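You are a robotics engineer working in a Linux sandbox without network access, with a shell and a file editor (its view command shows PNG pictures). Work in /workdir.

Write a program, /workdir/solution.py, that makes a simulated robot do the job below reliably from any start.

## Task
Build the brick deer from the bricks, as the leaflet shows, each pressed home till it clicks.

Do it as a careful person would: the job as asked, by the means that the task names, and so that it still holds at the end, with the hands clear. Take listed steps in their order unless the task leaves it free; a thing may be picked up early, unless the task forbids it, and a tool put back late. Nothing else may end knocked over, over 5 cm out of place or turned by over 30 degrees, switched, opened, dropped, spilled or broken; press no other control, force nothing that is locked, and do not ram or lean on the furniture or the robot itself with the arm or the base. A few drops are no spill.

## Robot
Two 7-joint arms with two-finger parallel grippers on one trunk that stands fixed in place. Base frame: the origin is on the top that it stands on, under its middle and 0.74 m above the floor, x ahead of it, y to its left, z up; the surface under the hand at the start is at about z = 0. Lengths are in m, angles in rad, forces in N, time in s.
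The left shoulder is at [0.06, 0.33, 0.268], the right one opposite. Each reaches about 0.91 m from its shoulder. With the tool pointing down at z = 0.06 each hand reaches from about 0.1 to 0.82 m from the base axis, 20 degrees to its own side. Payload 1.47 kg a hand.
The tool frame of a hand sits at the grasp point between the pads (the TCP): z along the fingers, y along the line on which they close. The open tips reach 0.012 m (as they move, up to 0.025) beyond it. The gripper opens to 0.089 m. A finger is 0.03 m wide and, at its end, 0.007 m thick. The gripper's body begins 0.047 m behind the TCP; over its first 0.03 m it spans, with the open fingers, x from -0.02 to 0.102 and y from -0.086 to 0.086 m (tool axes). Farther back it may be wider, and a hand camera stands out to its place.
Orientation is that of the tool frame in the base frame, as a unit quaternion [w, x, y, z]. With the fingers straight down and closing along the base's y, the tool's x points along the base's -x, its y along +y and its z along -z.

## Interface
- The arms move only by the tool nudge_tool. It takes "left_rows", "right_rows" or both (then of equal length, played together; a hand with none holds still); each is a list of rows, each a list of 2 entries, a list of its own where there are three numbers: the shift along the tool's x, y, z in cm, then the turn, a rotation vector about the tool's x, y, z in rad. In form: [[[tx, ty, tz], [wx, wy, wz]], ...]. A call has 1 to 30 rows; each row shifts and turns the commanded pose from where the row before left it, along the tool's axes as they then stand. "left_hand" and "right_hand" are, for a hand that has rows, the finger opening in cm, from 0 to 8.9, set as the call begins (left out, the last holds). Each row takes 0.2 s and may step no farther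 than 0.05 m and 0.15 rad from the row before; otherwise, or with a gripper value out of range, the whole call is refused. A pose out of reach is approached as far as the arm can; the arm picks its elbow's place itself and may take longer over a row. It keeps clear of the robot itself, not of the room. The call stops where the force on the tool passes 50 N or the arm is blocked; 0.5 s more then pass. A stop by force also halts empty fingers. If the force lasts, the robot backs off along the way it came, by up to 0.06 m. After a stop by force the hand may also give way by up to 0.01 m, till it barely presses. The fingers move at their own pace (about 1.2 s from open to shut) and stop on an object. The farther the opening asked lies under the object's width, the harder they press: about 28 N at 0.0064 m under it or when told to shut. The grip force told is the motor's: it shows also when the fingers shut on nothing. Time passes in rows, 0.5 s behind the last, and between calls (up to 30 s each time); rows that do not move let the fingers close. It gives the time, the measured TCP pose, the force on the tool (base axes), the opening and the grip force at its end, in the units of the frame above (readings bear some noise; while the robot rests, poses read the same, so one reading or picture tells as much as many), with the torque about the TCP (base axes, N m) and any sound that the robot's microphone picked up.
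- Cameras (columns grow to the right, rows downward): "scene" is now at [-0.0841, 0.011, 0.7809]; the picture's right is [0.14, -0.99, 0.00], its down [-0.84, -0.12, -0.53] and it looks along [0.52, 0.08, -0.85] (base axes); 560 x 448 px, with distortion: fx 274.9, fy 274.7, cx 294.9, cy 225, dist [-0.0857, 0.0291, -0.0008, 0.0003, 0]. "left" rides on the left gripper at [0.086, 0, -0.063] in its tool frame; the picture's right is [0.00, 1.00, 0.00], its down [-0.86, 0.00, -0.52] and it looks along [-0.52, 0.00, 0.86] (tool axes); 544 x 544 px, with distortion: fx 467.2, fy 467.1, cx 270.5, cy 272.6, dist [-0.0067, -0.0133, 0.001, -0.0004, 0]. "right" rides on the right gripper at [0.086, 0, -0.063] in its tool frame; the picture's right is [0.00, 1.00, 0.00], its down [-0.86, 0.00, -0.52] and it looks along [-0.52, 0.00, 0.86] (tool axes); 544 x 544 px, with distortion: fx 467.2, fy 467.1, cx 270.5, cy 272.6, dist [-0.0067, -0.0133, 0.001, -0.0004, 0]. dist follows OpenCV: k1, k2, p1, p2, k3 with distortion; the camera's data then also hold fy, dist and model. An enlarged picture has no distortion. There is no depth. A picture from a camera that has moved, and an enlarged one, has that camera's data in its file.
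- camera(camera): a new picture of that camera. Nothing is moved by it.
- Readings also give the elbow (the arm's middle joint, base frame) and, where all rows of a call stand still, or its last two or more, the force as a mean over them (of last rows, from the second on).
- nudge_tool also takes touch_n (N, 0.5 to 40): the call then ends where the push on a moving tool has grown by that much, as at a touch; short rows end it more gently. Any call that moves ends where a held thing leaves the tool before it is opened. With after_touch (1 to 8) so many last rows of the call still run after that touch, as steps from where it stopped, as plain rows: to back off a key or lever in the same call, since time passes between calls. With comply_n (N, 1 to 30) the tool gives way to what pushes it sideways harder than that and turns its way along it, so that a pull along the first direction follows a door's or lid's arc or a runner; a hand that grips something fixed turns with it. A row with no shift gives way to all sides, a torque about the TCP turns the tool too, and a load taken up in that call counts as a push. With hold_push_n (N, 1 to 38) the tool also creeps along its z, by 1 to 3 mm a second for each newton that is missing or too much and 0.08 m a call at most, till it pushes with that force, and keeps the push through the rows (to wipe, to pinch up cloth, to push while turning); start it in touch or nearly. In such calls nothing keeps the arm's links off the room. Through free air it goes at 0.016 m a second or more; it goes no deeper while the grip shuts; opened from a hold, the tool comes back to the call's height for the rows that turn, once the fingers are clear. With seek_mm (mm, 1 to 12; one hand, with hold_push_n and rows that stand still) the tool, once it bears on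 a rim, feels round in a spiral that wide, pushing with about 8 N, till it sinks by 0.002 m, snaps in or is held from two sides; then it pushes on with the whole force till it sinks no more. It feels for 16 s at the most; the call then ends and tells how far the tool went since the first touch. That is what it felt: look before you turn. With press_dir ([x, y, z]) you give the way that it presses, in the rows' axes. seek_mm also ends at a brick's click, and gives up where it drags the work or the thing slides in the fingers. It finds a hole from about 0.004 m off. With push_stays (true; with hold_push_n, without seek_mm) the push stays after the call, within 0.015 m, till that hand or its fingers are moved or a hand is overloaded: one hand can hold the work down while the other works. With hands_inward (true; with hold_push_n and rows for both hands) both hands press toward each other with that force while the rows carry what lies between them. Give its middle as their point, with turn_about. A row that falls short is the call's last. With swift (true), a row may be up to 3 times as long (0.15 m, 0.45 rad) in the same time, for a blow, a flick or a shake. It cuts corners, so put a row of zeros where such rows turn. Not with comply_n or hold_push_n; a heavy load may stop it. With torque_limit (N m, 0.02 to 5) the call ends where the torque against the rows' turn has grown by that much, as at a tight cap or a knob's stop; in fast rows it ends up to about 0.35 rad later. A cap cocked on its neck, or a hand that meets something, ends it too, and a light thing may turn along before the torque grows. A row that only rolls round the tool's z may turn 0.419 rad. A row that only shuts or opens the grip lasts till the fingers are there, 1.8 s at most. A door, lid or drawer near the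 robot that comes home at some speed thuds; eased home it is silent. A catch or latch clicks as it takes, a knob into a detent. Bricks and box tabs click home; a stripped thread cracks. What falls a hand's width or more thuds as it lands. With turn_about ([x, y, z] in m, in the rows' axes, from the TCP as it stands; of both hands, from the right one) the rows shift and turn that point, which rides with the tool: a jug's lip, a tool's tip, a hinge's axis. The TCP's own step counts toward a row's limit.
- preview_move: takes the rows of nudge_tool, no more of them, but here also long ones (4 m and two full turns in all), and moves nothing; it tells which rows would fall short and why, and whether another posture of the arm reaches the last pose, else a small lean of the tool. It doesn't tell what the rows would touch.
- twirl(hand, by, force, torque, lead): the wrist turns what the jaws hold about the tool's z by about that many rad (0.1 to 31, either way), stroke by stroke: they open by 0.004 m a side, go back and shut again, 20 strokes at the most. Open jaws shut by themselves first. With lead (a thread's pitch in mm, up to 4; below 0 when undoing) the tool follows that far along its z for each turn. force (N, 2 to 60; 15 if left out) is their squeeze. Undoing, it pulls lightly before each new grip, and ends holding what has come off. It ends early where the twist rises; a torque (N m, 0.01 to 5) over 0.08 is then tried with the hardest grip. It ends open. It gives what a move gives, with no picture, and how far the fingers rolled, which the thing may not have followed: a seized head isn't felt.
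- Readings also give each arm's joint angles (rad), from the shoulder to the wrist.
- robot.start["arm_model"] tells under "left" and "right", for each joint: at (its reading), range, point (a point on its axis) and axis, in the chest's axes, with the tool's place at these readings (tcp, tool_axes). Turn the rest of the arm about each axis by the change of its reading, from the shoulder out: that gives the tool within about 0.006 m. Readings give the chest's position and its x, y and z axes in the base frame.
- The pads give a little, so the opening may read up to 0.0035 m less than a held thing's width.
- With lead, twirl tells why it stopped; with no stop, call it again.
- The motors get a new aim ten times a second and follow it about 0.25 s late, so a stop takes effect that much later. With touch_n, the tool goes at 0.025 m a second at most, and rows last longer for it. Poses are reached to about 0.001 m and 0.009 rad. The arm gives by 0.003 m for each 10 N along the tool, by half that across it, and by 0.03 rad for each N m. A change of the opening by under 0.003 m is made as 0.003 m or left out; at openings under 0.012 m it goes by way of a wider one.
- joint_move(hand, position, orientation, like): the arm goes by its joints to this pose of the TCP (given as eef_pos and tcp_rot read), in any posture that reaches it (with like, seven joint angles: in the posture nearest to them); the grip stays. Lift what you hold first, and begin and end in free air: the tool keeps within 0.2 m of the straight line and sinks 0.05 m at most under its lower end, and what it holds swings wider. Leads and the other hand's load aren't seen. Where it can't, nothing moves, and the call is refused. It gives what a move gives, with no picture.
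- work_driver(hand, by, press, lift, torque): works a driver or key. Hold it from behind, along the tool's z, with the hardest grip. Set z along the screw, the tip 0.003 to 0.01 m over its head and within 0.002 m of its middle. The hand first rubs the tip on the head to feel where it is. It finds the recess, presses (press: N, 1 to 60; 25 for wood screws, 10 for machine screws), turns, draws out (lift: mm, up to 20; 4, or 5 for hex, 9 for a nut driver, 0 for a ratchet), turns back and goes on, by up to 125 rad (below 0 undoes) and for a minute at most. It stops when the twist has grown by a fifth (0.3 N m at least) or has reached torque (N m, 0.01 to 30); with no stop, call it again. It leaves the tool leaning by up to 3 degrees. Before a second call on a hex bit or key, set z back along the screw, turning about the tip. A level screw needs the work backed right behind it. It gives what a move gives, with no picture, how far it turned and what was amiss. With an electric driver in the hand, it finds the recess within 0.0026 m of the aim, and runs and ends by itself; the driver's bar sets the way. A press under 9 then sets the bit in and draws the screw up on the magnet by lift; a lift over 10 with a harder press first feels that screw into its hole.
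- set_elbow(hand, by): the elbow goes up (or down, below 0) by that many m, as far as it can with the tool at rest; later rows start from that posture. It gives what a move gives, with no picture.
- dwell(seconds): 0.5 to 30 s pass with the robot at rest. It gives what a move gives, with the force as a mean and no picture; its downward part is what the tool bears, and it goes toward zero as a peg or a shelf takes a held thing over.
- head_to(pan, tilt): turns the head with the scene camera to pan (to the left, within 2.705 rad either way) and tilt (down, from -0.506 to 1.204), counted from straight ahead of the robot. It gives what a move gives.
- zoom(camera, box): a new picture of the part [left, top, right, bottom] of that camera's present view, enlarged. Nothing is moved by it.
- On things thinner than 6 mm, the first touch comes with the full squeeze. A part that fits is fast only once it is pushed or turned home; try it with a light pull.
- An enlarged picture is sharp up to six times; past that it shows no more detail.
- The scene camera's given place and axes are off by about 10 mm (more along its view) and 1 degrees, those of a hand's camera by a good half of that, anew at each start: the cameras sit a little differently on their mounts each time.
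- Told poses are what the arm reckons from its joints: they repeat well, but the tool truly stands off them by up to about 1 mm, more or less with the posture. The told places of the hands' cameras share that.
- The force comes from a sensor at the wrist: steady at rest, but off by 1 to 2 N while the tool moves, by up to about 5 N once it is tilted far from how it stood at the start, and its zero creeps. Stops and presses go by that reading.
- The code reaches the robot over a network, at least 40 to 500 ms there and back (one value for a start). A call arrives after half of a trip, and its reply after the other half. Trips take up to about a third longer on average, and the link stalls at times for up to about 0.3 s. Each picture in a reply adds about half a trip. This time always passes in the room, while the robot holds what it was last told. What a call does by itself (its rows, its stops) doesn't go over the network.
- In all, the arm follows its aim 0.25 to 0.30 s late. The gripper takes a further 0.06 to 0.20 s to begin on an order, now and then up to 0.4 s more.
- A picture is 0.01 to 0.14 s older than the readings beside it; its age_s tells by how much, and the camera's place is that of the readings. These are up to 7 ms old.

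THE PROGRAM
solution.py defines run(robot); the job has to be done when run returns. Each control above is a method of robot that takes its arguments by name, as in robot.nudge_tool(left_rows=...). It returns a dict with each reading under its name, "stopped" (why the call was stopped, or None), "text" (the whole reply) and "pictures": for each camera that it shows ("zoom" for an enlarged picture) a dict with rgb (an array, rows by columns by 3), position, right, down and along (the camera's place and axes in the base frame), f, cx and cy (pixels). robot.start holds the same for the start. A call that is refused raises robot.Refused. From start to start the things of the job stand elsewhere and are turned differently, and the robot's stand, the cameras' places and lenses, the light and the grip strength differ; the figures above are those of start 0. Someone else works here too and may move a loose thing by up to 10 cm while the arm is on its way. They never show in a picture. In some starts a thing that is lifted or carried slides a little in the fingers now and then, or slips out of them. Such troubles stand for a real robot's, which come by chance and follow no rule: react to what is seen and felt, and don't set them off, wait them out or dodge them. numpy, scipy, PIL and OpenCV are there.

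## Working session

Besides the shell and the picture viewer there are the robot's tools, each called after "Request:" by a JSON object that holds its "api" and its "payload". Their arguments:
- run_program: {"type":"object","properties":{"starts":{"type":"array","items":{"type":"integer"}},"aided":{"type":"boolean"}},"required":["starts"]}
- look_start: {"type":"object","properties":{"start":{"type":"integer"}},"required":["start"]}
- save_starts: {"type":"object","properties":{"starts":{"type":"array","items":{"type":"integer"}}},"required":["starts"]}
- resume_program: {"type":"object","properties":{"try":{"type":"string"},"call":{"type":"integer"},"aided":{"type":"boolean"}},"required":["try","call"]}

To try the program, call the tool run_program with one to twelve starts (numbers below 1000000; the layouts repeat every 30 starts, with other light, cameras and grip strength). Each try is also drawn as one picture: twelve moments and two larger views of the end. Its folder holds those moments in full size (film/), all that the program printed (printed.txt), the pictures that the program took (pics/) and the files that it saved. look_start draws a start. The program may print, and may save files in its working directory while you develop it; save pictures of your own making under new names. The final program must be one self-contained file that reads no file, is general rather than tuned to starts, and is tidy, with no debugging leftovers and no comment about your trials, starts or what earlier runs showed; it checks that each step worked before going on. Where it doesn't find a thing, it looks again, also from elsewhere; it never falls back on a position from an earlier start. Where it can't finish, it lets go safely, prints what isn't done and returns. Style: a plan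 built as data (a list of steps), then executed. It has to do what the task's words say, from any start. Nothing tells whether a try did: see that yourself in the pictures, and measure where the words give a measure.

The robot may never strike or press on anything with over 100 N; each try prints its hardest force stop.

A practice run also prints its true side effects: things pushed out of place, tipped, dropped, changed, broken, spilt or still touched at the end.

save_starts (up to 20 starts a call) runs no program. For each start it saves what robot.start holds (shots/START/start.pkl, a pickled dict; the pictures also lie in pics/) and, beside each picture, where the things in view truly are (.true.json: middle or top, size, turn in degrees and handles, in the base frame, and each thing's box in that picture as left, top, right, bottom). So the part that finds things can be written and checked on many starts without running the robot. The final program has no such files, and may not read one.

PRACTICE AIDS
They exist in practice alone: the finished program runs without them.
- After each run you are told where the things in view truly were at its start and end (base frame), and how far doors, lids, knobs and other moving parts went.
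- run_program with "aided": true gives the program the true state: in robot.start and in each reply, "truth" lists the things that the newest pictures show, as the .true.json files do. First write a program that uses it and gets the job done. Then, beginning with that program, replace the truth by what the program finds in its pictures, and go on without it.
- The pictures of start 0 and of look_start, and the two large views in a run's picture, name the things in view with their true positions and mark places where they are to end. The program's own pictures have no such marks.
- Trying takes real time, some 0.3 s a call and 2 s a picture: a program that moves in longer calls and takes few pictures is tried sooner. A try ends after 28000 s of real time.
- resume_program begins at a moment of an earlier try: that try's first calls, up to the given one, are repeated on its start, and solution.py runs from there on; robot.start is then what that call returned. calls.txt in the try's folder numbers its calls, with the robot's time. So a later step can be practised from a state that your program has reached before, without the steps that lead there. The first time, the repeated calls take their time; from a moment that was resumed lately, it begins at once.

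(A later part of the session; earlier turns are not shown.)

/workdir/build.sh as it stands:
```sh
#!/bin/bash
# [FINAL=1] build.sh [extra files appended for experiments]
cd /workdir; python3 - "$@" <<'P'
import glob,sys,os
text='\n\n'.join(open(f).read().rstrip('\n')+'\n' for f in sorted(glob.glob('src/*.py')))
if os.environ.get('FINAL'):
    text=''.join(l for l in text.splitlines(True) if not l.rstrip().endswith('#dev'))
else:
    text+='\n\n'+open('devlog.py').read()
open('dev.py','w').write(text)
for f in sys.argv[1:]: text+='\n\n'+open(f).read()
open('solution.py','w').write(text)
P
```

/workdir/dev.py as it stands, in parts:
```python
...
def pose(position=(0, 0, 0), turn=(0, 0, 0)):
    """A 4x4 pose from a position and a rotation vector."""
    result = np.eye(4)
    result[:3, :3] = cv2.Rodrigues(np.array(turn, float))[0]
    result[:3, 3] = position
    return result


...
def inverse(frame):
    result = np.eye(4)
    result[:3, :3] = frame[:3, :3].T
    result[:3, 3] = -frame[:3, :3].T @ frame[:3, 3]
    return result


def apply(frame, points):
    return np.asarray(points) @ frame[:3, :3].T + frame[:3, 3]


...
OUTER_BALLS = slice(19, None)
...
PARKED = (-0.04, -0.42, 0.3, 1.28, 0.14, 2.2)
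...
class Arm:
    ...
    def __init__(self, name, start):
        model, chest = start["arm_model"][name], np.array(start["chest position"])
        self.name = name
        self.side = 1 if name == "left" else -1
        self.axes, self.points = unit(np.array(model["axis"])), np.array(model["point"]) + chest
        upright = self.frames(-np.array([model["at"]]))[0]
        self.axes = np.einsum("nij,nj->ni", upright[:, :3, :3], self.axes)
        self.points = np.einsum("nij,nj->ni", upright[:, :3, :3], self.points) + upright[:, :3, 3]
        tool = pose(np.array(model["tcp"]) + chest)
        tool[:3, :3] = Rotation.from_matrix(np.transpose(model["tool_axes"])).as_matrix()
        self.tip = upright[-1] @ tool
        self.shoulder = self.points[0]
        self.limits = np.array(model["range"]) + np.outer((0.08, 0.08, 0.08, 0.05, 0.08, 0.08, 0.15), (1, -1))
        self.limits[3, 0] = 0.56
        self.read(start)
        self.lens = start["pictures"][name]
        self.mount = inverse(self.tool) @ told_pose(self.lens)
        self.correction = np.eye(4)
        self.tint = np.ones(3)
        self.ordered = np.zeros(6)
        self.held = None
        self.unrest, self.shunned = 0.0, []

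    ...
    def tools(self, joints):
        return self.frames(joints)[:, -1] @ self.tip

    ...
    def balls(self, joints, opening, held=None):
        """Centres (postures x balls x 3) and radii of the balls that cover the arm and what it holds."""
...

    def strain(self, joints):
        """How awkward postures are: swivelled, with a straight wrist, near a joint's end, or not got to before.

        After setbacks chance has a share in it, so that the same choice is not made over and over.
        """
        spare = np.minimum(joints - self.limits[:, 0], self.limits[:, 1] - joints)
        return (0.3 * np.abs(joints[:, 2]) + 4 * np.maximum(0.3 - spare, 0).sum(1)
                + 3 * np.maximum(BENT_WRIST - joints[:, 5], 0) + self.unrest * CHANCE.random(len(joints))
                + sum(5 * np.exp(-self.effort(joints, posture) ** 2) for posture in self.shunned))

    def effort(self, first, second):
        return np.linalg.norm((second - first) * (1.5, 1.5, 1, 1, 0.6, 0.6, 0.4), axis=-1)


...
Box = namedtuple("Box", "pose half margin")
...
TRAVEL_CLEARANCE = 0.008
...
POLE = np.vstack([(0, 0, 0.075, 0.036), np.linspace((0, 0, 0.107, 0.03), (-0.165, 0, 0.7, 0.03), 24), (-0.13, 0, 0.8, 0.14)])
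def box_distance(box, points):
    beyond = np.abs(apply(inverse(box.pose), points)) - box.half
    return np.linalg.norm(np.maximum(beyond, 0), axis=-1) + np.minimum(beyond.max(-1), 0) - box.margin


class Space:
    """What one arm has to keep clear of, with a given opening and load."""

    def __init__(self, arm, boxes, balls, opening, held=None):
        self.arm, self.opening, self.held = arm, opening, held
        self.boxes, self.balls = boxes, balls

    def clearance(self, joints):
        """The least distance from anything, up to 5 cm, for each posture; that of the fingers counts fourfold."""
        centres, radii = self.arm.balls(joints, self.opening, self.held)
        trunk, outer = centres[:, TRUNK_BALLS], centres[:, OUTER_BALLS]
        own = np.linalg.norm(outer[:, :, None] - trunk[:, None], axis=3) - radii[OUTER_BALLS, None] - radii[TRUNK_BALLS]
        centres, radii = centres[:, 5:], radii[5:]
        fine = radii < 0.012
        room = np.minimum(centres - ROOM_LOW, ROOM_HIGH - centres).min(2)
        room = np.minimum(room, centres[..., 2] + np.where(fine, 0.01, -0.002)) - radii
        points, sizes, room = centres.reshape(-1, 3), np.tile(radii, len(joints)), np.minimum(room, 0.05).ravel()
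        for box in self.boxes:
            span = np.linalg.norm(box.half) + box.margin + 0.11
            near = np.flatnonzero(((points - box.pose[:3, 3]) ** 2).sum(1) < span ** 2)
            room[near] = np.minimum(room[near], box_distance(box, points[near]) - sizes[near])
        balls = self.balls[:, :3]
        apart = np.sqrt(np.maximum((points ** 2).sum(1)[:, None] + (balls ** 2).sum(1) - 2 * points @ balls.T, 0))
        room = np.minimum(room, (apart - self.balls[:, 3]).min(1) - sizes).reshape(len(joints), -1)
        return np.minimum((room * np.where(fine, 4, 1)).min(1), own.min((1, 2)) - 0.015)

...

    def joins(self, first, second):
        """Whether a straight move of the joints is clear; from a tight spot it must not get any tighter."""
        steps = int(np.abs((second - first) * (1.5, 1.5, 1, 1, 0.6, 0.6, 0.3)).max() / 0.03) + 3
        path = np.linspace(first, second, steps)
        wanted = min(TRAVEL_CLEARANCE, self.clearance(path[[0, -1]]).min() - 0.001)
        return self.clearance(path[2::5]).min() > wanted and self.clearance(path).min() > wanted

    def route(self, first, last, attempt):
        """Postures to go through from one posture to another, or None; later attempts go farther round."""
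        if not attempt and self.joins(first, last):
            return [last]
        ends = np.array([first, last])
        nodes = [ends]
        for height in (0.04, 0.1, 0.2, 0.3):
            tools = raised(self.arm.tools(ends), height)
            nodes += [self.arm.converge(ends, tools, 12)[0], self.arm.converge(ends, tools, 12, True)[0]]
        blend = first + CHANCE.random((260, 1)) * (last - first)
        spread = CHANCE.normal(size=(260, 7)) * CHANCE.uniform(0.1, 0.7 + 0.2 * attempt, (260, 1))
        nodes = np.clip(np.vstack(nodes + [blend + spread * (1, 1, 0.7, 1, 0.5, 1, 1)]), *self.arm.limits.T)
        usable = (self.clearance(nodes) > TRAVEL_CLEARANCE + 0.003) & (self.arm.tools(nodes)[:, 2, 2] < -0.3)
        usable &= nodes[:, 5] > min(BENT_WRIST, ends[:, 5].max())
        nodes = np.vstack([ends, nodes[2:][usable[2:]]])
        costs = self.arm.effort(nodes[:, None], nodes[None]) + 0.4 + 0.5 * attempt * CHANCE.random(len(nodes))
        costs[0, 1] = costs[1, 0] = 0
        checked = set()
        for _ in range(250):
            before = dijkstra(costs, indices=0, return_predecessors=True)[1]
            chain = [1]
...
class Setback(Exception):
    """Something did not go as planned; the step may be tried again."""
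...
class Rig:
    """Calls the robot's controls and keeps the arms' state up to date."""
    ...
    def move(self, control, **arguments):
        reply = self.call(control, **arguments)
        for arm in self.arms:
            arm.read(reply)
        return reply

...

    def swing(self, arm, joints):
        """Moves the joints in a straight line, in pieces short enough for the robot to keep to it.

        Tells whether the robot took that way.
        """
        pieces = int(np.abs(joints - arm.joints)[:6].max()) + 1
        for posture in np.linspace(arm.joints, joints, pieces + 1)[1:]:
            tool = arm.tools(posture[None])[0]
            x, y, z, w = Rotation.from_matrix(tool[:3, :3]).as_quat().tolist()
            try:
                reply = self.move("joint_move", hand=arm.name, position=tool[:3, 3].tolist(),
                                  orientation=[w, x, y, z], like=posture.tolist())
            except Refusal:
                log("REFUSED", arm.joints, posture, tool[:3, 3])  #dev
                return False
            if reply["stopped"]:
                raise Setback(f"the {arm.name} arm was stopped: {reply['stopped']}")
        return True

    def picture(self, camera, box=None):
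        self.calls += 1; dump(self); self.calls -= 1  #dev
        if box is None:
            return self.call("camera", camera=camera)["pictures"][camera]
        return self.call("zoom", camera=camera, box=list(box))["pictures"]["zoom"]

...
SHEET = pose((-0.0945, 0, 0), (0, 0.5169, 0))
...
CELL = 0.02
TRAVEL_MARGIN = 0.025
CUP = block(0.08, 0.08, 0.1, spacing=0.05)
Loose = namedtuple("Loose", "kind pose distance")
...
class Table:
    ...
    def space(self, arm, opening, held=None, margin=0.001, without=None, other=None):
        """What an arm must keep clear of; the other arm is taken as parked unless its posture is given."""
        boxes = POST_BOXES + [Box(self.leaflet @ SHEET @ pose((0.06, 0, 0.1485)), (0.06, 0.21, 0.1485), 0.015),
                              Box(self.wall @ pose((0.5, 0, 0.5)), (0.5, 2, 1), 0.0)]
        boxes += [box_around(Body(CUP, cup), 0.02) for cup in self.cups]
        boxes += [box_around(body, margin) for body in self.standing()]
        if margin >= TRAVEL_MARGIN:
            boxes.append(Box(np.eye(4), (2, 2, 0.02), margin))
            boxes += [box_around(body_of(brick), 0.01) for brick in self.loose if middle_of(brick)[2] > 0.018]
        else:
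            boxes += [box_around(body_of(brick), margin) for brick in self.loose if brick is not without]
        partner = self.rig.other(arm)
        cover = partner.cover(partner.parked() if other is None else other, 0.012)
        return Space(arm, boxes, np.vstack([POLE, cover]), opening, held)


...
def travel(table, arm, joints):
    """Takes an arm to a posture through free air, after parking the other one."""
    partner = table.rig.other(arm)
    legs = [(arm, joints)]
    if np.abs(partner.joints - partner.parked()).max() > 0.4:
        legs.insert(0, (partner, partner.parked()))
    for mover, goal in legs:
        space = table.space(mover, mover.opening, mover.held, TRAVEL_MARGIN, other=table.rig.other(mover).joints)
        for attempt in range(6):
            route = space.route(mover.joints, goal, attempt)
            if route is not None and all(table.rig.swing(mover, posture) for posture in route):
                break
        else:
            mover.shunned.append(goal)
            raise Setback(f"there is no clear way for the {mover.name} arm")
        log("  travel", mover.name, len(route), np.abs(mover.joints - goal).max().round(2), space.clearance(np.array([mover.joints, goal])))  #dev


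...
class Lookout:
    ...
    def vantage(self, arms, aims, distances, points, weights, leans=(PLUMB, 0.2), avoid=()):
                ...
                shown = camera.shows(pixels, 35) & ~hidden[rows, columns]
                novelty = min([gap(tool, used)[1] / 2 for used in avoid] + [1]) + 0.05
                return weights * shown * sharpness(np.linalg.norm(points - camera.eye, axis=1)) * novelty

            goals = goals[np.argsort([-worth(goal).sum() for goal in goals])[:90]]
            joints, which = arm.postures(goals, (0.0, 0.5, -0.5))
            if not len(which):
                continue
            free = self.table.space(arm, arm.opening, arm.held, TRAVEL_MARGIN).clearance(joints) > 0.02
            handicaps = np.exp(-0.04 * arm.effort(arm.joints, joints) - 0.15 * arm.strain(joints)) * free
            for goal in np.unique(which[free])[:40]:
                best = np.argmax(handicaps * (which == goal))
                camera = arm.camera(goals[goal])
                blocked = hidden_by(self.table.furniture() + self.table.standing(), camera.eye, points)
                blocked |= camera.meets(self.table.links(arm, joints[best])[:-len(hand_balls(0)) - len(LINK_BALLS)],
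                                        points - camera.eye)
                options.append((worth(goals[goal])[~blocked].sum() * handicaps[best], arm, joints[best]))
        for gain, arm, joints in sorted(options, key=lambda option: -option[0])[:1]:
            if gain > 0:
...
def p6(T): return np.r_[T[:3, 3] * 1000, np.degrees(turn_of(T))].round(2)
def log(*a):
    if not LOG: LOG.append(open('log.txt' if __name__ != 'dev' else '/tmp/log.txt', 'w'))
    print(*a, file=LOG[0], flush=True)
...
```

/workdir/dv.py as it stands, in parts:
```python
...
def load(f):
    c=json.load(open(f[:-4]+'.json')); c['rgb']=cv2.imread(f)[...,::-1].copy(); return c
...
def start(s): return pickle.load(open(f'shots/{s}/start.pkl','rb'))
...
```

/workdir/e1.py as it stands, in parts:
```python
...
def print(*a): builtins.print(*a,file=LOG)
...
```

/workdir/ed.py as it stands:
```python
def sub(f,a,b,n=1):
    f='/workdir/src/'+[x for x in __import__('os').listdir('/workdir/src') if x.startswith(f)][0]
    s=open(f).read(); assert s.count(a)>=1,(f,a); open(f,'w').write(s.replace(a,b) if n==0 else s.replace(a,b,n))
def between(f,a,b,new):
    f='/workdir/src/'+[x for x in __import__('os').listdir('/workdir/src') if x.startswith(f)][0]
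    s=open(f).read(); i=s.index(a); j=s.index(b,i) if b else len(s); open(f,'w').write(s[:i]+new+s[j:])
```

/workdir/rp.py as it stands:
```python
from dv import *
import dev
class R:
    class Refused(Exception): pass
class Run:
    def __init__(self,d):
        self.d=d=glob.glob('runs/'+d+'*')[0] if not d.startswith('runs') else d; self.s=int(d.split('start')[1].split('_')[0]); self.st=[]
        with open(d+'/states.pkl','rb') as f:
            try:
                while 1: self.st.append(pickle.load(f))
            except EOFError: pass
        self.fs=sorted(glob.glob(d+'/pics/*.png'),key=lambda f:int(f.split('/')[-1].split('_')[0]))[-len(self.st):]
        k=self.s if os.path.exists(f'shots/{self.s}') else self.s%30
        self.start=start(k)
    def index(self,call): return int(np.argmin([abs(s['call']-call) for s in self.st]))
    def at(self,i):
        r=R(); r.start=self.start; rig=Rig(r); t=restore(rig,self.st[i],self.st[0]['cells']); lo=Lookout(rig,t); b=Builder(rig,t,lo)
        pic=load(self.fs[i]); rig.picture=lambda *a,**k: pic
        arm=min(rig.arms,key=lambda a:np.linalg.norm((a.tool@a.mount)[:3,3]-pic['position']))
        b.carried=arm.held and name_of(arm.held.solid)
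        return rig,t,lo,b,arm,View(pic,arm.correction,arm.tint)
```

```bash
cd /workdir && ./build.sh && cat > t29.py <<'P'
from rp import *
import dev
for s in (5,3):
    rec,wall,leaf=pickle.load(open(f'runs/033_start{s}/rec.pkl','rb'))
    r=R(); r.start=start(s); rig=Rig(r)
    print('start',s,'wall',p6(wall),len(rec)); tp=0
    for name,b,like,got,text,t in rec:
        arm=rig.arms[name=='right']; dt=t-tp; tp=t
        if got is None: print(' refused',b,like,text[:150]); continue
        e=np.abs(got-like).max()
        c1,rad=arm.balls(np.linspace(b,like,12),0.089); c2,_=arm.balls(np.linspace(b,got,12),0.089)
        dev_=np.linalg.norm(c1-c2,axis=2)
        if e>0.13 or dev_.max()>0.02 or 'stopped' in text: print(' ',name,'err',e.round(2),'dev',dev_.max().round(3),dev_.max(0).argmax(),'dt',round(dt,1),'\n     from',b.round(2),'like',like.round(2),'got-like',(got-like).round(2),text[:90] if 'stopped' in text else '')
P
python3 t29.py; grep -c . runs/033_start*/printed.txt; grep "HEARD\|REFUS" runs/033_*/log.txt
```

```text
start 5 wall [391.05 455.93   0.     0.     0.    90.16] 134
  left err 0.15 dev 0.012 6 dt 10.4 
     from [ 0.02 -0.41  0.27  1.28  0.13  2.2  -2.45] like [ 0.72  0.1   0.    1.71  0.16  1.2  -0.89] got-like [-0.15  0.    0.15 -0.   -0.01  0.    0.01] 
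  right err 0.09 dev 0.025 12 dt 2.8 
     from [ 2.21 -1.1  -0.2   2.79 -0.17  1.44 -0.99] like [ 2.87 -1.18  0.    2.63 -0.1   1.51  0.51] got-like [-0.09 -0.    0.04 -0.    0.05 -0.   -0.07] 
  right err 0.1 dev 0.031 12 dt 1.7 
     from [ 1.45 -0.53 -0.15  2.4  -0.49  1.44  2.32] like [ 2.01 -1.05 -0.5   2.92 -0.54  1.43  2.71] got-like [-0.1   0.03  0.09  0.01  0.07 -0.05 -0.07] 
  right err 0.24 dev 0.019 6 dt 2.8 
     from [ 0.69  0.24 -0.37  1.83  0.44  1.87 -2.2 ] like [ 1.21 -0.07 -0.27  2.58  0.33  1.73 -1.88] got-like [-0.24  0.    0.23 -0.    0.01  0.   -0.01] 
  left err 0.08 dev 0.02 12 dt 2.7 
     from [-0.63 -0.45  0.46  2.17  0.39  1.43 -1.86] like [-0.   -0.89  0.5   2.36  0.45  1.8  -2.79] got-like [ 0.08  0.03 -0.04  0.   -0.03 -0.03  0.05] 
  right err 0.12 dev 0.029 12 dt 1.6 
     from [ 1.63 -0.97  0.3   2.74 -0.06  1.48  1.71] like [ 2.26 -0.96  0.    2.53 -0.43  1.9   2.19] got-like [-0.12 -0.01  0.07  0.01  0.03 -0.04 -0.08] 
start 3 wall [ 549.04 -455.45    0.     -0.     -0.    -90.03] 138
  left err 0.08 dev 0.021 12 dt 2.7 
     from [ 0.87 -0.57 -0.45  2.51 -0.11  1.51 -1.14] like [ 1.62 -0.88 -0.49  2.48 -0.39  1.7   0.42] got-like [-0.08  0.03  0.05  0.    0.03 -0.02 -0.05] 
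  left err 0.14 dev 0.041 12 dt 2.6 
     from [ 1.54 -0.85 -0.44  2.49 -0.36  1.67  0.37] like [ 2.34 -1.19 -0.5   2.46 -0.66  1.88  1.97] got-like [-0.14  0.06  0.04  0.02  0.05 -0.08 -0.09] 
  left err 0.1 dev 0.022 12 dt 1.9 
     from [ 2.2  -1.13 -0.46  2.47 -0.61  1.8   1.88] like [ 1.51 -0.86 -0.14  2.5  -0.4   1.67  2.22] got-like [-0.1   0.01  0.06  0.01  0.04 -0.03 -0.06] 
  right err 0.07 dev 0.02 12 dt 2.7 
     from [ 0.15 -0.45  0.41  2.71  0.15  1.39 -1.13] like [-0.47 -0.97  0.5   2.89  0.53  1.38 -2.73] got-like [ 0.07  0.03 -0.06  0.01 -0.05 -0.03  0.05] 
  right err 0.15 dev 0.012 6 dt 3.1 
     from [ 0.02 -0.36  0.24  2.28  0.11  1.36  0.47] like [ 0.33  0.07  0.    2.19  0.26  0.82 -1.41] got-like [-0.14  0.    0.15  0.   -0.01 -0.    0.01] 
  right err 0.15 dev 0.012 6 dt 2.6 
     from [ 0.19 -0.4   0.25  2.12  0.28  1.23  1.05] like [ 0.45  0.07  0.    1.89  0.27  0.69 -0.5 ] got-like [-0.15  0.    0.15 -0.   -0.01  0.    0.01] 
  left err 0.15 dev 0.039 12 dt 1.7 
     from [ 1.97 -0.33 -0.12  2.03 -0.7   1.9   2.44] like [ 2.77 -0.91 -0.5   2.4  -0.76  1.99  2.35] got-like [-0.15  0.06  0.08  0.02  0.04 -0.09 -0.08] 
  left err 0.12 dev 0.02 12 dt 1.6 
     from [ 1.46 -0.17 -0.25  1.53 -0.2   1.71  2.35] like [ 2.06 -0.63 -0.07  2.14 -0.28  1.8   2.49] got-like [-0.12  0.    0.08  0.    0.03 -0.02 -0.05] 
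  left err 0.13 dev 0.023 12 dt 1.6 
     from [ 1.94 -0.63  0.01  2.15 -0.25  1.78  2.43] like [ 2.54 -0.65  0.    2.36 -0.31  1.88  2.51] got-like [-0.13 -0.01  0.09  0.01  0.03 -0.02 -0.06] 
  right err 0.16 dev 0.013 6 dt 2.2 
     from [ 0.9  -0.04 -0.08  2.4   0.25  1.1  -0.45] like [ 1.53  0.08 -0.5   2.2   0.31  0.85 -1.53] got-like [-0.16 -0.    0.16  0.   -0.02 -0.01  0.01] 
  right err 0.15 dev 0.012 6 dt 2.5 
     from [-0.28 -0.47  0.49  2.17 -0.12  1.82  2.46] like [ 0.17  0.1   0.25  1.52 -0.16  1.69  1.94] got-like [-0.14  0.    0.15  0.   -0.01  0.    0.01] 
  right err 0.11 dev 0.033 12 dt 2.1 
     from [-0.25 -0.32  0.51  1.54  0.26  1.93 -1.18] like [-1.12 -1.14  0.5   2.44  0.61  1.91 -2.33] got-like [ 0.11  0.05 -0.04  0.01 -0.04 -0.06  0.08] 
  right err 0.14 dev 0.011 6 dt 1.7 
     from [ 0.19 -0.22  0.11  1.8   0.48  1.34 -1.33] like [ 0.72  0.04 -0.19  1.65  0.32  1.26 -0.69] got-like [-0.14 -0.    0.14  0.   -0.01 -0.    0.  ] 
runs/033_start3/printed.txt:0
runs/033_start5/printed.txt:0
```

```bash
cd /workdir && cat > t30.py <<'P'
from rp import *
import dev
rows=[];J=[]
for d in sorted(glob.glob('runs/02[89]_*')+glob.glob('runs/030_*')):
    r=Run(d); rig,t,lo,b,arm,view=r.at(len(r.st)-1)
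    for i,s in enumerate(r.st):
        for a,sa,h in zip(rig.arms,s['arms'],s['held']):
            j=sa['joints']
            park=np.abs(j-np.r_[PARKED,0])[:6].max()<0.3
            c,rad=a.balls(j[None],0.05); c=c[0]
            w=-apply(inverse(t.wall),c)[:,0]-rad
            lf=box_distance(Box(t.leaflet @ SHEET @ pose((0.06, 0, 0.1485)), (0.06, 0.21, 0.1485), 0.015),c)-rad
            rows.append((2 if park else 'zoom' in r.fs[i],*w[5:24],w[24:].min(),lf[5:17].min(),lf[17:].min(),np.linalg.norm((sa['tool'][:3,3]-a.shoulder)[:2]),*j[:3]))
R=np.array(rows); np.save('/tmp/R.npy',R)
names=[str(i) for i in range(5,24)]+['hand','leaf_in','leaf_out','rad','j1','j2','j3']
for k,n in enumerate(names): print(n.ljust(8),*[np.percentile(R[R[:,0]==low][:,k+1],[0,1,5,99,100] if k>21 else [0,1,5]).round(3) for low in (1,0,2)])
P
python3 t30.py
```

```text
5        [0.079 0.111 0.128] [0.037 0.102 0.127] [0.158 0.158 0.158]
6        [0.079 0.136 0.154] [0.068 0.118 0.149] [0.166 0.166 0.167]
7        [0.072 0.139 0.157] [0.048 0.121 0.149] [0.157 0.159 0.16 ]
8        [0.066 0.078 0.094] [0.047 0.071 0.086] [0.081 0.082 0.083]
9        [0.064 0.08  0.102] [0.036 0.068 0.09 ] [0.084 0.085 0.087]
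10       [0.066 0.089 0.114] [0.037 0.073 0.097] [0.087 0.088 0.091]
11       [0.07  0.107 0.133] [0.052 0.085 0.107] [0.094 0.096 0.098]
12       [0.01  0.048 0.078] [0.01  0.025 0.046] [0.029 0.031 0.033]
13       [0.041 0.08  0.111] [0.02  0.038 0.071] [0.043 0.045 0.047]
14       [0.071 0.111 0.142] [0.016 0.046 0.091] [0.055 0.056 0.058]
15       [0.139 0.178 0.209] [0.087 0.117 0.162] [0.126 0.128 0.13 ]
16       [0.168 0.198 0.232] [0.087 0.125 0.176] [0.146 0.147 0.149]
17       [0.18  0.207 0.248] [0.08  0.121 0.18 ] [0.155 0.156 0.158]
18       [0.155 0.188 0.237] [0.04  0.089 0.163] [0.131 0.136 0.138]
19       [0.154 0.19  0.243] [0.022 0.077 0.158] [0.102 0.105 0.131]
20       [0.163 0.237 0.287] [0.073 0.124 0.193] [0.149 0.152 0.177]
21       [0.128 0.242 0.292] [0.067 0.116 0.18 ] [0.133 0.135 0.159]
22       [0.095 0.233 0.276] [0.052 0.101 0.173] [0.116 0.118 0.141]
23       [0.098 0.236 0.279] [0.062 0.113 0.182] [0.117 0.119 0.142]
hand     [0.074 0.208 0.232] [0.022 0.086 0.163] [0.048 0.073 0.116]
leaf_in  [0.061 0.113 0.136] [0.025 0.081 0.121] [0.104 0.105 0.115]
leaf_out [0.015 0.037 0.07 ] [-0.005  0.015  0.053] [0.304 0.306 0.315]
rad      [0.195 0.218 0.27  0.69  0.715] [0.102 0.195 0.273 0.779 0.839] [0.247 0.248 0.248 0.25  0.25 ]
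j1       [-0.958 -0.302 -0.096  1.373  2.21 ] [-2.494 -0.695 -0.154  1.675  2.737] [-0.072 -0.066 -0.059  0.024  0.042]
j2       [-1.44  -0.965 -0.621  0.97   1.203] [-1.567 -1.095 -0.674  1.14   1.438] [-0.428 -0.428 -0.424 -0.41  -0.407]
j3       [-1.052 -0.359 -0.08   0.636  1.161] [-0.871 -0.523 -0.161  0.698  1.384] [0.26  0.269 0.274 0.312 0.316]
```

```bash
cd /workdir && python3 - <<'P'
import glob,re,numpy as np
c=[]
for d in sorted(glob.glob('runs/02[89]_*')+glob.glob('runs/030_*')):
    for l in open(d+'/log.txt'):
        m=re.match(r'  travel (\w+) (\d+) ([\d.]+) \[(.*)\]',l)
        if m: c.append([int(m[2]),float(m[3])]+[float(x) for x in m[4].split()])
c=np.array(c); print(len(c)); print(np.percentile(c[:,2],[0,.2,1,2,5,10,25]), np.bincount(c[:,0].astype(int)), np.percentile(c[:,1],[50,90,99,100]))
P
cat ed.py
```

```text
2689
[-0.0221    -0.0169992  0.003552   0.016904   0.024      0.0314
  0.049    ] [   0 2464  215   10] [0.02 0.08 0.23 0.44]
def sub(f,a,b,n=1):
    f='/workdir/src/'+[x for x in __import__('os').listdir('/workdir/src') if x.startswith(f)][0]
    s=open(f).read(); assert s.count(a)>=1,(f,a); open(f,'w').write(s.replace(a,b) if n==0 else s.replace(a,b,n))
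def between(f,a,b,new):
    f='/workdir/src/'+[x for x in __import__('os').listdir('/workdir/src') if x.startswith(f)][0]
    s=open(f).read(); i=s.index(a); j=s.index(b,i) if b else len(s); open(f,'w').write(s[:i]+new+s[j:])
```

```bash
cd /workdir && grep -h "joint_move stopped" runs/0[23]*/log.txt | sed 's/.*joint_move//' | cut -c1-90 | sort | uniq -c; cp -r src src_030; python3 - <<'P'
from ed import *
sub('40','''        self.unrest, self.shunned = 0.0, []''','''        self.unrest, self.shunned, self.bumps = 0.0, [], []''')
sub('40','''    def strain(self, joints):
        """How awkward postures are: swivelled, with a straight wrist, near a joint's end, or not got to before.
''','''    def contorted(self, joints):
        """Which postures are swung far round or back; the robot does not keep well to these."""
        beside = np.linalg.norm((self.tools(joints)[:, :3, 3] - self.shoulder)[:, :2], axis=1)
        return (joints[:, 0] < -0.9) | (joints[:, 0] > 1.9) | (joints[:, 1] < -1.05) | (beside < 0.19)

    def strain(self, joints):
        """How awkward postures are: swivelled, contorted, straight in the wrist, near a joint's end, or shunned.
''')
sub('40','''        return (0.3 * np.abs(joints[:, 2]) + 4 *''','''        return (0.3 * np.abs(joints[:, 2]) + self.contorted(joints) + 4 *''')
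sub('40','''    """What one arm has to keep clear of, with a given opening and load."""

    def __init__(self, arm, boxes, balls, opening, held=None):
        self.arm, self.opening, self.held = arm, opening, held
        self.boxes, self.balls = boxes, balls
''','''    """What one arm has to keep clear of, with a given opening and load; the wrist and hand stay before the fence."""

    def __init__(self, arm, boxes, balls, fence, opening, held=None):
        self.arm, self.opening, self.held = arm, opening, held
        self.boxes, self.balls, self.fence = boxes, balls, fence
''')
sub('40','''        centres, radii = centres[:, 5:], radii[5:]
''','''        limits = [own.min((1, 2)) - 0.015, -(apply(inverse(self.fence), outer)[..., 0] + radii[OUTER_BALLS]).max(1)]
        limits += [0.1 * (self.arm.effort(joints, bump) - 0.3) for bump in self.arm.bumps]
        centres, radii = centres[:, 5:], radii[5:]
''')
sub('40','''        return np.minimum((room * np.where(fine, 4, 1)).min(1), own.min((1, 2)) - 0.015)''','''        return np.min(limits + [(room * np.where(fine, 4, 1)).min(1)], axis=0)''')
between('40','    def joins(','    def route(','''    def joins(self, first, second):
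        """Whether a straight move of the joints is clear; it may be tight only near a tight end, and no tighter."""
        length = self.arm.effort(first, second)
        path, along = np.linspace(first, second, int(length / 0.03) + 3), np.linspace(0, length, int(length / 0.03) + 3)
        ends = np.minimum(self.clearance(path[[0, -1]]) - 0.001, TRAVEL_CLEARANCE)
        wanted = np.minimum(np.interp(along, (0.3, 1), (ends[0], TRAVEL_CLEARANCE)),
                            np.interp(length - along, (0.3, 1), (ends[1], TRAVEL_CLEARANCE)))
        return (self.clearance(path[2::5]) > wanted[2::5]).all() and (self.clearance(path) > wanted).all()

''')
sub('40','''        nodes = np.clip(np.vstack(nodes + [blend + spread * (1, 1, 0.7, 1, 0.5, 1, 1)]), *self.arm.limits.T)
''','''        strewn = blend + spread * (1, 1, 0.7, 1, 0.5, 1, 1)
        nodes = np.clip(np.vstack(nodes + [strewn[~self.arm.contorted(strewn)]]), *self.arm.limits.T)
''')
between('45','    def swing(','    def picture(','''    def take_up(self, arm, posture):
        """Goes to a posture by the joints; gives why the arm was stopped, or None."""
        tool = arm.tools(posture[None])[0]
        x, y, z, w = Rotation.from_matrix(tool[:3, :3]).as_quat().tolist()
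        return self.move("joint_move", hand=arm.name, position=tool[:3, 3].tolist(), orientation=[w, x, y, z],
                         like=posture.tolist())["stopped"]

    def swing(self, arm, joints):
        """Moves the joints in a straight line, in pieces short enough for the robot to keep to it.

        Tells whether the robot took that way. After a bump the arm goes back the way it came.
        """
        postures = np.linspace(arm.joints, joints, int(np.abs(joints - arm.joints)[:6].max()) + 2)
        for before, posture in zip(postures, postures[1:]):
            try:
                stopped = self.take_up(arm, posture)
            except Refusal:
                log("REFUSED", arm.joints, posture)  #dev
                return False
            if stopped:
                if "left the tool" not in stopped:
                    arm.bumps.append(arm.joints)
                    self.take_up(arm, before)
                raise Setback(f"the {arm.name} arm was stopped: {stopped}")
        return True

''')
sub('60','''TRAVEL_MARGIN = 0.025
''','''TRAVEL_MARGIN, WALL_BERTH = 0.025, 0.04
''')
sub('60','''        return Space(arm, boxes, np.vstack([POLE, cover]), opening, held)''','''        fence = self.wall @ pose((-WALL_BERTH * (margin >= TRAVEL_MARGIN), 0, 0))
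        return Space(arm, boxes, np.vstack([POLE, cover]), fence, opening, held)''')
sub('65','''.clearance(joints) > 0.02
''','''.clearance(joints) > 0.02
            free &= ~arm.contorted(joints)
''')
P
./build.sh; cat > t31.py <<'P'
from rp import *
import dev,time,sys
from multiprocessing import Pool
def job(d):
    r=Run(d); out=[]
    for i in range(8,len(r.st)-1,3):
        rig,t,lo,b,arm,view=r.at(i)
        for k,a in enumerate(rig.arms):
            goal=r.st[i+1]['arms'][k]['joints']
            if np.abs(goal-a.joints).max()<0.3 or a.tools(goal[None])[0,2,3]<0.075 or a.tool[2,3]<0.075 or 'zoom' in r.fs[i] and a.held or 'zoom' in r.fs[i+1] and r.st[i+1]['held'][k]: continue
            sp=t.space(a,a.opening,a.held,TRAVEL_MARGIN); t0=time.time()
            for att in range(6):
                ro=sp.route(a.joints,goal,att)
                if ro is not None: break
            out.append((d[5:],i,att,len(ro) if ro else 0,time.time()-t0,*sp.clearance(np.array([a.joints,goal])),a.contorted(np.array([a.joints,goal])).any()))
    return out
if __name__=='__main__':
    res=sum(Pool(os.cpu_count()).map(job,sorted(glob.glob('runs/029_*'))),[])
    print(len(res),np.bincount([x[2] for x in res]),np.bincount([x[3] for x in res]),np.mean([x[4] for x in res]),'contorted',np.mean([x[-1] for x in res]))
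    for x in res:
        if x[2] or not x[3]: print(x)
P
nproc; time python3 t31.py
```

```text
      1  stopped (left hand): the force on the tool passed its limit at 355 N (the readings are fr
      1  stopped (left hand): the force on the tool passed its limit at 74 N (the readings are fro
     11  stopped (left hand): the held thing left the tool; the commanded pose is now the measured
      1  stopped (right hand): the arm was blocked (upper arm on something outside); the commanded
      9  stopped (right hand): the held thing left the tool; the commanded pose is now the measure
2
141 [140   0   0   0   0   1] [  1 132   8] 0.09355503785694745 contorted 0.07092198581560284
('029_start103', 20, 5, 0, 9.785426616668701, np.float64(0.05), np.float64(0.020456925015086072), np.False_)
real	0m26.993s
user	0m47.571s
sys	0m0.943s
```

```bash
cd /workdir && cat > /tmp/x.py <<'P'
import sys; sys.path.insert(0,'/workdir')
from rp import *
import dev
r=Run('runs/029_start103'); rig,t,lo,b,arm,view=r.at(20)
print(r.fs[20],r.fs[21],r.st[20]['call'],r.st[21]['call'])
for k,a in enumerate(rig.arms):
    g=r.st[21]['arms'][k]['joints']; print(a.joints,g,p6(a.tool),p6(a.tools(g[None])[0]),a.held is not None)
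    sp=t.space(a,a.opening,a.held,TRAVEL_MARGIN); print(sp.clearance(np.linspace(a.joints,g,20)))
    print([ (ro is not None and len(ro)) for ro in [sp.route(a.joints,g,att) for att in range(6)]])
P
python3 /tmp/x.py; grep -n "travel" runs/029_start103/log.txt | sed -n 10,24p
```

```text
runs/029_start103/pics/094_right.png runs/029_start103/pics/101_left.png 76 81
[-0.014 -0.417  0.291  1.283  0.131  2.196 -0.483] [ 1.26   0.312  0.506  2.166 -0.96   0.271  1.012] [ 274.3   202.3   590.   -163.91   71.4    -5.01] [ -66.47 -236.28  131.27  109.86 -110.13   30.56] False
[ 0.05    0.05    0.05    0.05    0.05    0.05    0.05    0.05    0.0232 -0.0033 -0.0017  0.0196  0.0295  0.05    0.0249 -0.0359 -0.0761 -0.0688 -0.0245  0.0205]
[False, False, False, False, False, False]
[ 0.077  0.321 -0.003  1.421  0.141  1.25  -0.744] [-0.044 -0.424  0.298  1.285  0.143  2.197 -0.749] [ 661.4  -256.    316.6  -161.55  -66.38  -16.33] [ 273.88 -204.09  590.21  153.66   91.01    5.11] False
[0.0273 0.0264 0.0257 0.0251 0.0246 0.0243 0.0241 0.0241 0.0242 0.0244 0.0249 0.0254 0.0261 0.027  0.028  0.0292 0.0305 0.032  0.0336 0.0354]
[1, 2, 2, 2, 2, 2]
25:  travel left 1 0.0 [0.05 0.05]
28:  travel left 1 0.01 [0.05 0.05]
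29:  travel right 1 0.01 [0.05 0.05]
33:  travel right 1 0.0 [0.0352 0.0354]
34:  travel left 1 0.05 [0.05 0.05]
37:  travel left 1 0.01 [0.05 0.05]
38:  travel right 1 0.05 [0.05 0.05]
42:  travel right 1 0.01 [0.05 0.05]
51:  travel right 1 0.04 [0.0322 0.0354]
52:  travel left 1 0.01 [0.05 0.05]
54:  travel left 1 0.03 [0.05 0.05]
56:  travel left 1 0.03 [0.05 0.05]
57:  travel right 1 0.02 [0.05 0.05]
59:  travel right 1 0.0 [0.0273 0.0273]
61:  travel right 1 0.01 [0.0356 0.0354]
```

```bash
cd /workdir && python3 - <<'P'
from ed import *
between('40','    def contorted(','    def strain(','''    def contorted(self, joints):
        """Which postures are swung far round, or back beside the trunk; the robot does not keep well to these."""
        hands = self.tools(joints)[:, :2, 3]
        cramped = (hands[:, 0] < 0.02) | (np.linalg.norm(hands - self.shoulder[:2], axis=1) < 0.19)
        return cramped | (joints[:, 0] < -0.9) | (joints[:, 0] > 1.9) | (joints[:, 1] < -1.05)

''')
sub('40','''        self.unrest, self.shunned, self.bumps = 0.0, [], []''','''        self.unrest, self.shunned, self.bumps, self.trail = 0.0, [], [], []''')
sub('40','''        nodes = [ends]
''','''        nodes = [ends] + self.arm.trail
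''')
sub('65','''            route = space.route(mover.joints, goal, attempt)
            if route is not None and all(table.rig.swing(mover, posture) for posture in route):
                break
''','''            start, route = mover.joints, space.route(mover.joints, goal, attempt)
            if route is not None and all(table.rig.swing(mover, posture) for posture in route):
                mover.trail = [start] + route
                break
''')
P
./build.sh; d=runs/030_start25; grep -n "STEP\|SETBACK\|HEARD\|LOST\|confirm" $d/log.txt | sed -n '1,200p' | cut -c1-150 | awk '/STEP chest/{f=1} f' | head -120
```

```text
390:STEP chest call 434
397:   HEARD 447 joint_move stopped (right hand): the held thing left the tool; the commanded pose is now the measured one ['heard: thud']
398:SETBACK the right arm was stopped: stopped (right hand): the held thing left the tool; the commanded pose is now the measured one
399:STEP chest call 447
400:  LOST at [ 261.    203.6   150.4  -179.15  -11.85   -0.36] 0.0
438:   HEARD 488 nudge_tool None ['heard: click']
442:  confirm 177 0.91
443:STEP neck call 492
453:   HEARD 510 nudge_tool stopped in row 14 (left hand): the force on the tool changed by as much as was asked; the commanded pose now lies on the r
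455:STEP neck call 513
464:   HEARD 528 nudge_tool stopped in row 13 (left hand): the force on the tool changed by as much as was asked; the commanded pose now lies on the r
466:STEP neck call 531
478:SETBACK test drop
479:STEP neck call 549
480:  LOST at [ 243.3   -14.9   156.2  -123.37 -130.92   -0.36] 0.0
503:   HEARD 580 nudge_tool stopped in row 14 (right hand): the force on the tool changed by as much as was asked; the commanded pose now lies on the 
505:STEP neck call 583
515:STEP neck call 604
549:   HEARD 644 nudge_tool None ['heard: click']
553:  confirm 178 0.69
554:STEP head call 648
585:   HEARD 685 nudge_tool None ['heard: click']
590:  confirm 235 0.7
591:STEP brow call 690
627:   HEARD 732 nudge_tool None ['heard: click']
632:  confirm 297 0.8
633:STEP right antler's stem call 737
660:   HEARD 767 nudge_tool None ['heard: click']
665:  confirm 119 0.87
666:STEP left antler's stem call 772
671:   HEARD 779 nudge_tool stopped in row 3 (right hand): the force on the tool changed by as much as was asked; the commanded pose now lies on the r
673:SETBACK the right hand was stopped on its way down
674:STEP left antler's stem call 779
679:   HEARD 787 nudge_tool stopped in row 3 (right hand): the force on the tool changed by as much as was asked; the commanded pose now lies on the r
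681:SETBACK the right hand was stopped on its way down
682:STEP left antler's stem call 787
687:   HEARD 795 nudge_tool stopped in row 3 (right hand): the force on the tool changed by as much as was asked; the commanded pose now lies on the r
689:SETBACK the right hand was stopped on its way down
690:STEP left antler's stem call 795
695:   HEARD 803 nudge_tool stopped in row 3 (right hand): the force on the tool changed by as much as was asked; the commanded pose now lies on the r
697:SETBACK the right hand was stopped on its way down
698:STEP left antler's stem call 803
703:   HEARD 811 nudge_tool stopped in row 3 (right hand): the force on the tool changed by as much as was asked; the commanded pose now lies on the r
705:SETBACK the right hand was stopped on its way down
706:STEP left antler's stem call 811
711:   HEARD 819 nudge_tool stopped in row 3 (right hand): the force on the tool changed by as much as was asked; the commanded pose now lies on the r
713:SETBACK the right hand was stopped on its way down
714:STEP left antler's stem call 819
723:SETBACK the base plate is not where it was
724:STEP left antler's stem call 834
733:SETBACK the work is not where it was
734:STEP left antler's stem call 845
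743:SETBACK the work is not where it was
744:STEP left antler's stem call 856
751:SETBACK the work is not where it was
752:STEP left antler's stem call 861
759:SETBACK the work is not where it was
760:STEP left antler's stem call 866
767:SETBACK the work is not where it was
768:STEP left antler's stem call 871
775:SETBACK the work is not where it was
776:STEP left antler's stem call 876
783:SETBACK the work is not where it was
784:STEP left antler's stem call 881
793:SETBACK the work is not where it was
794:STEP left antler's stem call 891
803:SETBACK the work is not where it was
804:STEP taking the hands away call 902
```

View /workdir/runs/030_start25/film.png

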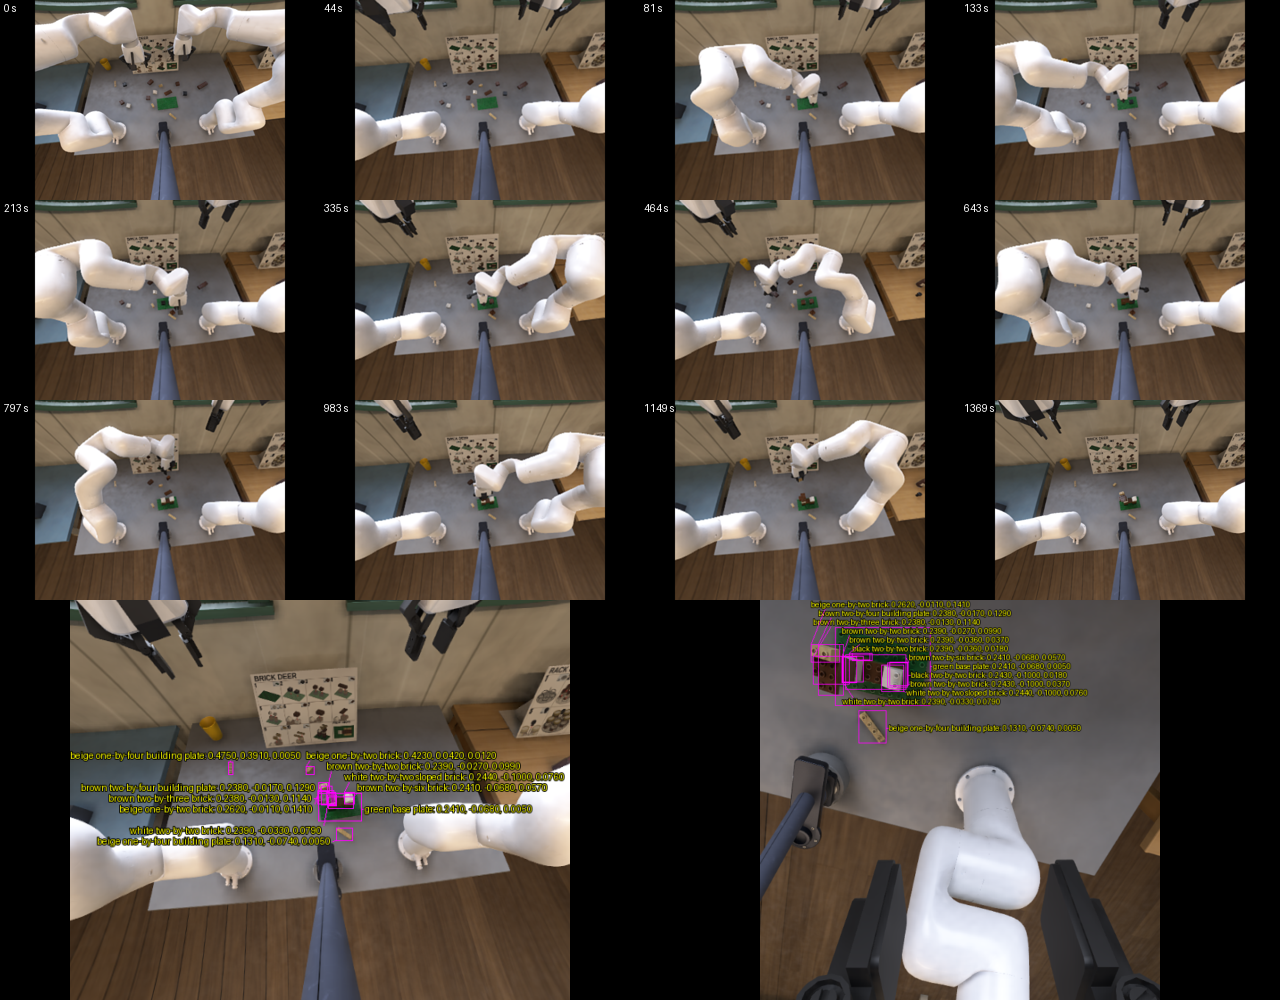

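```bash
cd /workdir && d=runs/030_start25; sed -n '645,745p' $d/log.txt | cut -c1-170
```

```text
  at [ 0.1  -1.61 -4.14] 0.59
  at [-0.1  -0.91  0.06] 0.01
  at [-0.4   0.09 -0.04] 0.13
  touch 4.14 [0.3  2.32] [0.5 0.3 1.7]
  held [-0.39  0.15  0.31  0.    0.25  0.01] 0.68
  seat [ 0.02  0.52 -0.15  0.06] 0.74
  settle -0.12 [ 1.17  0.02 -1.  ]
  at [-0.6   1.92 -0.65] 0.04
  at [-0.9   1.12  0.45] 0.04
  at [ 0.1   0.12 -0.35] 0.04
  touch 2.65 [-0.23  0.22] [1.5 0.4 3.4]
   press [1.5 0.4 3.4] [0. 0. 0. 0. 0. 0.] 10.0
   press [1.6 0.5 4.6] [ 0.09  0.21  0.3  -0.1  -0.35  0.  ] 10.0
   press [1.2 1.4 4.9] [-0.24  0.58  0.4  -0.1  -0.35 -0.11] 10.0
   press [1.5 0.6 4.6] [-0.78  1.05  2.1  -0.45 -0.25  0.  ] 10.0
   HEARD 767 nudge_tool None ['heard: click']
   press [0.  1.2 5.8] [-0.31  1.59  3.2  -0.44 -0.59 -0.11] 0
   ease [-0.1 -0.2  0.8] -0.55 True
  survey right 2 0 known 3 green 0.0
  seat [-0.09 -0.47  1.14  0.2 ] 0.73
  confirm 119 0.87
STEP left antler's stem call 772
 take beige 1x2 right [233.48  66.59   0.03  -0.     0.    22.79] (0, 0, -1) to None lean 0.0 0.032 1.21
  travel right 2 0.07 [0.0109 0.0098]
  survey right 1 1 known 3 green 0.0
  moved by [-0.2  -0.06  0.28] from survey [ 0.21 -0.26 -0.31]
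   HEARD 779 nudge_tool stopped in row 3 (right hand): the force on the tool changed by as much as was asked; the commanded pose now lies on the row's line, as far along 
  creep stopped [-0.2 -0.7  0. ] [ 0.56  0.14 -7.19  0.19  0.29 -0.36]
SETBACK the right hand was stopped on its way down
STEP left antler's stem call 779
 take beige 1x2 right [233.77  66.63  -0.    -0.02  -0.01  22.76] (0, 0, -1) to None lean 0.0 0.032 1.21
  travel right 1 0.09 [0.01   0.0097]
  survey right 1 1 known 3 green 0.0
  moved by [-0.2   0.16  0.33] from survey [ 0.13 -0.05 -0.23]
   HEARD 787 nudge_tool stopped in row 3 (right hand): the force on the tool changed by as much as was asked; the commanded pose now lies on the row's line, as far along 
  creep stopped [-0.3 -0.9 -0.2] [ 0.95 -0.05 -6.71 -0.16 -0.03 -0.32]
SETBACK the right hand was stopped on its way down
STEP left antler's stem call 787
 take beige 1x2 right [233.68  66.76   0.    -0.02  -0.    22.85] (0, 0, -1) to None lean -0.0 0.032 1.48
  travel right 1 0.05 [0.0099 0.0098]
  survey right 1 1 known 3 green 0.0
  moved by [0.14 0.11 0.4 ] from survey [ 0.12 -0.16 -0.47]
   HEARD 795 nudge_tool stopped in row 3 (right hand): the force on the tool changed by as much as was asked; the commanded pose now lies on the row's line, as far along 
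  creep stopped [-0.2 -0.6 -0.3] [-0.6   0.23 -5.41  0.19 -0.13  0.11]
SETBACK the right hand was stopped on its way down
STEP left antler's stem call 795
 take beige 1x2 right [233.81  66.49   0.08  -0.02  -0.    22.78] (0, 0, -1) to None lean -0.0 0.032 1.61
  travel right 1 0.01 [0.0093 0.0096]
  survey right 1 1 known 3 green 0.0
  moved by [-0.09 -0.41 -0.  ] from survey [0.01 0.33 0.09]
   HEARD 803 nudge_tool stopped in row 3 (right hand): the force on the tool changed by as much as was asked; the commanded pose now lies on the row's line, as far along 
  creep stopped [-0.6 -0.6 -0.3] [ 1.02 -0.1  -4.94  0.16  0.03  0.28]
SETBACK the right hand was stopped on its way down
STEP left antler's stem call 803
 take beige 1x2 right [234.03  67.04   0.08  -0.02  -0.    22.86] (0, 0, -1) to None lean 0.0 0.032 1.5
  travel right 1 0.01 [0.0095 0.0099]
  survey right 1 1 known 3 green 0.0
  moved by [-0.14  0.16  0.21] from survey [-0.35 -0.23 -0.18]
   HEARD 811 nudge_tool stopped in row 3 (right hand): the force on the tool changed by as much as was asked; the commanded pose now lies on the row's line, as far along 
  creep stopped [-0.2 -0.6 -0.3] [ 0.9   0.71 -8.44  0.22 -0.29 -0.01]
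SETBACK the right hand was stopped on its way down
STEP left antler's stem call 811
 take beige 1x2 right [233.59  66.76  -0.01  -0.02  -0.    22.89] (0, 0, -1) to None lean -0.0 0.032 1.47
  travel right 1 0.1 [0.0096 0.0098]
  survey right 1 2 known 3 green 0.0
  moved by [-0.2   0.1   0.47] from survey [ 0.17 -0.48 -0.49]
   HEARD 819 nudge_tool stopped in row 3 (right hand): the force on the tool changed by as much as was asked; the commanded pose now lies on the row's line, as far along 
  creep stopped [-0.5 -0.3 -0.3] [ 0.81  0.95 -7.32  0.06 -0.32 -0.19]
SETBACK the right hand was stopped on its way down
STEP left antler's stem call 819
 take beige 1x2 right [233.76  66.53   0.06  -0.03  -0.    22.87] (0, 0, -1) to None lean 0.0 0.032 1.55
  travel right 1 0.09 [0.0102 0.0096]
  survey right 1 2 known 3 green 0.0
  moved by [ 0.05 -0.13  0.43] from survey [ 0.08  0.14 -0.47]
  gripped 0.0316 [-0.31 -0.54 -0.16 -0.13 -0.19  0.06] [-0.1 -0.5  0. ]
  travel right 2 0.02 [0.05 0.05]
  held [-0.29  0.19  0.96 -0.    0.24 -0.06] 0.76
  green misfit 5.365116964372932
SETBACK the base plate is not where it was
STEP left antler's stem call 834
  travel right 1 0.0 [0.05 0.05]
  travel left 1 0.15 [0.05 0.05]
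  base fit [240.84 -68.01  -0.14   0.05  -0.03  94.04] 0.44 0.0
  travel left 1 0.01 [0.05 0.05]
  travel right 1 0.01 [0.05 0.05]
  held [-0.47  0.11  0.33 -0.    0.78 -0.04] 0.76
  survey right 1 1 known 2 green 0.1
  seat [ 5.67 -1.09  1.57  0.41] 0.25
SETBACK the work is not where it was
STEP left antler's stem call 845
  travel right 1 0.0 [0.05 0.05]
  travel left 1 0.36 [0.05 0.05]
  base fit [240.31 -68.33  -0.2   -0.     0.05  94.02] 0.46 0.0
  travel left 1 0.01 [0.05 0.05]
  travel right 1 0.07 [0.05 0.05]
  held [-1.   -0.32  0.27  0.01  0.59 -0.1 ] 0.73
  survey right 1 1 known 2 green 0.1
  seat [ 6.   -1.13  0.29  1.82] 0.24
SETBACK the work is not where it was
STEP left antler's stem call 856
  travel right 1 0.02 [0.05 0.05]
```

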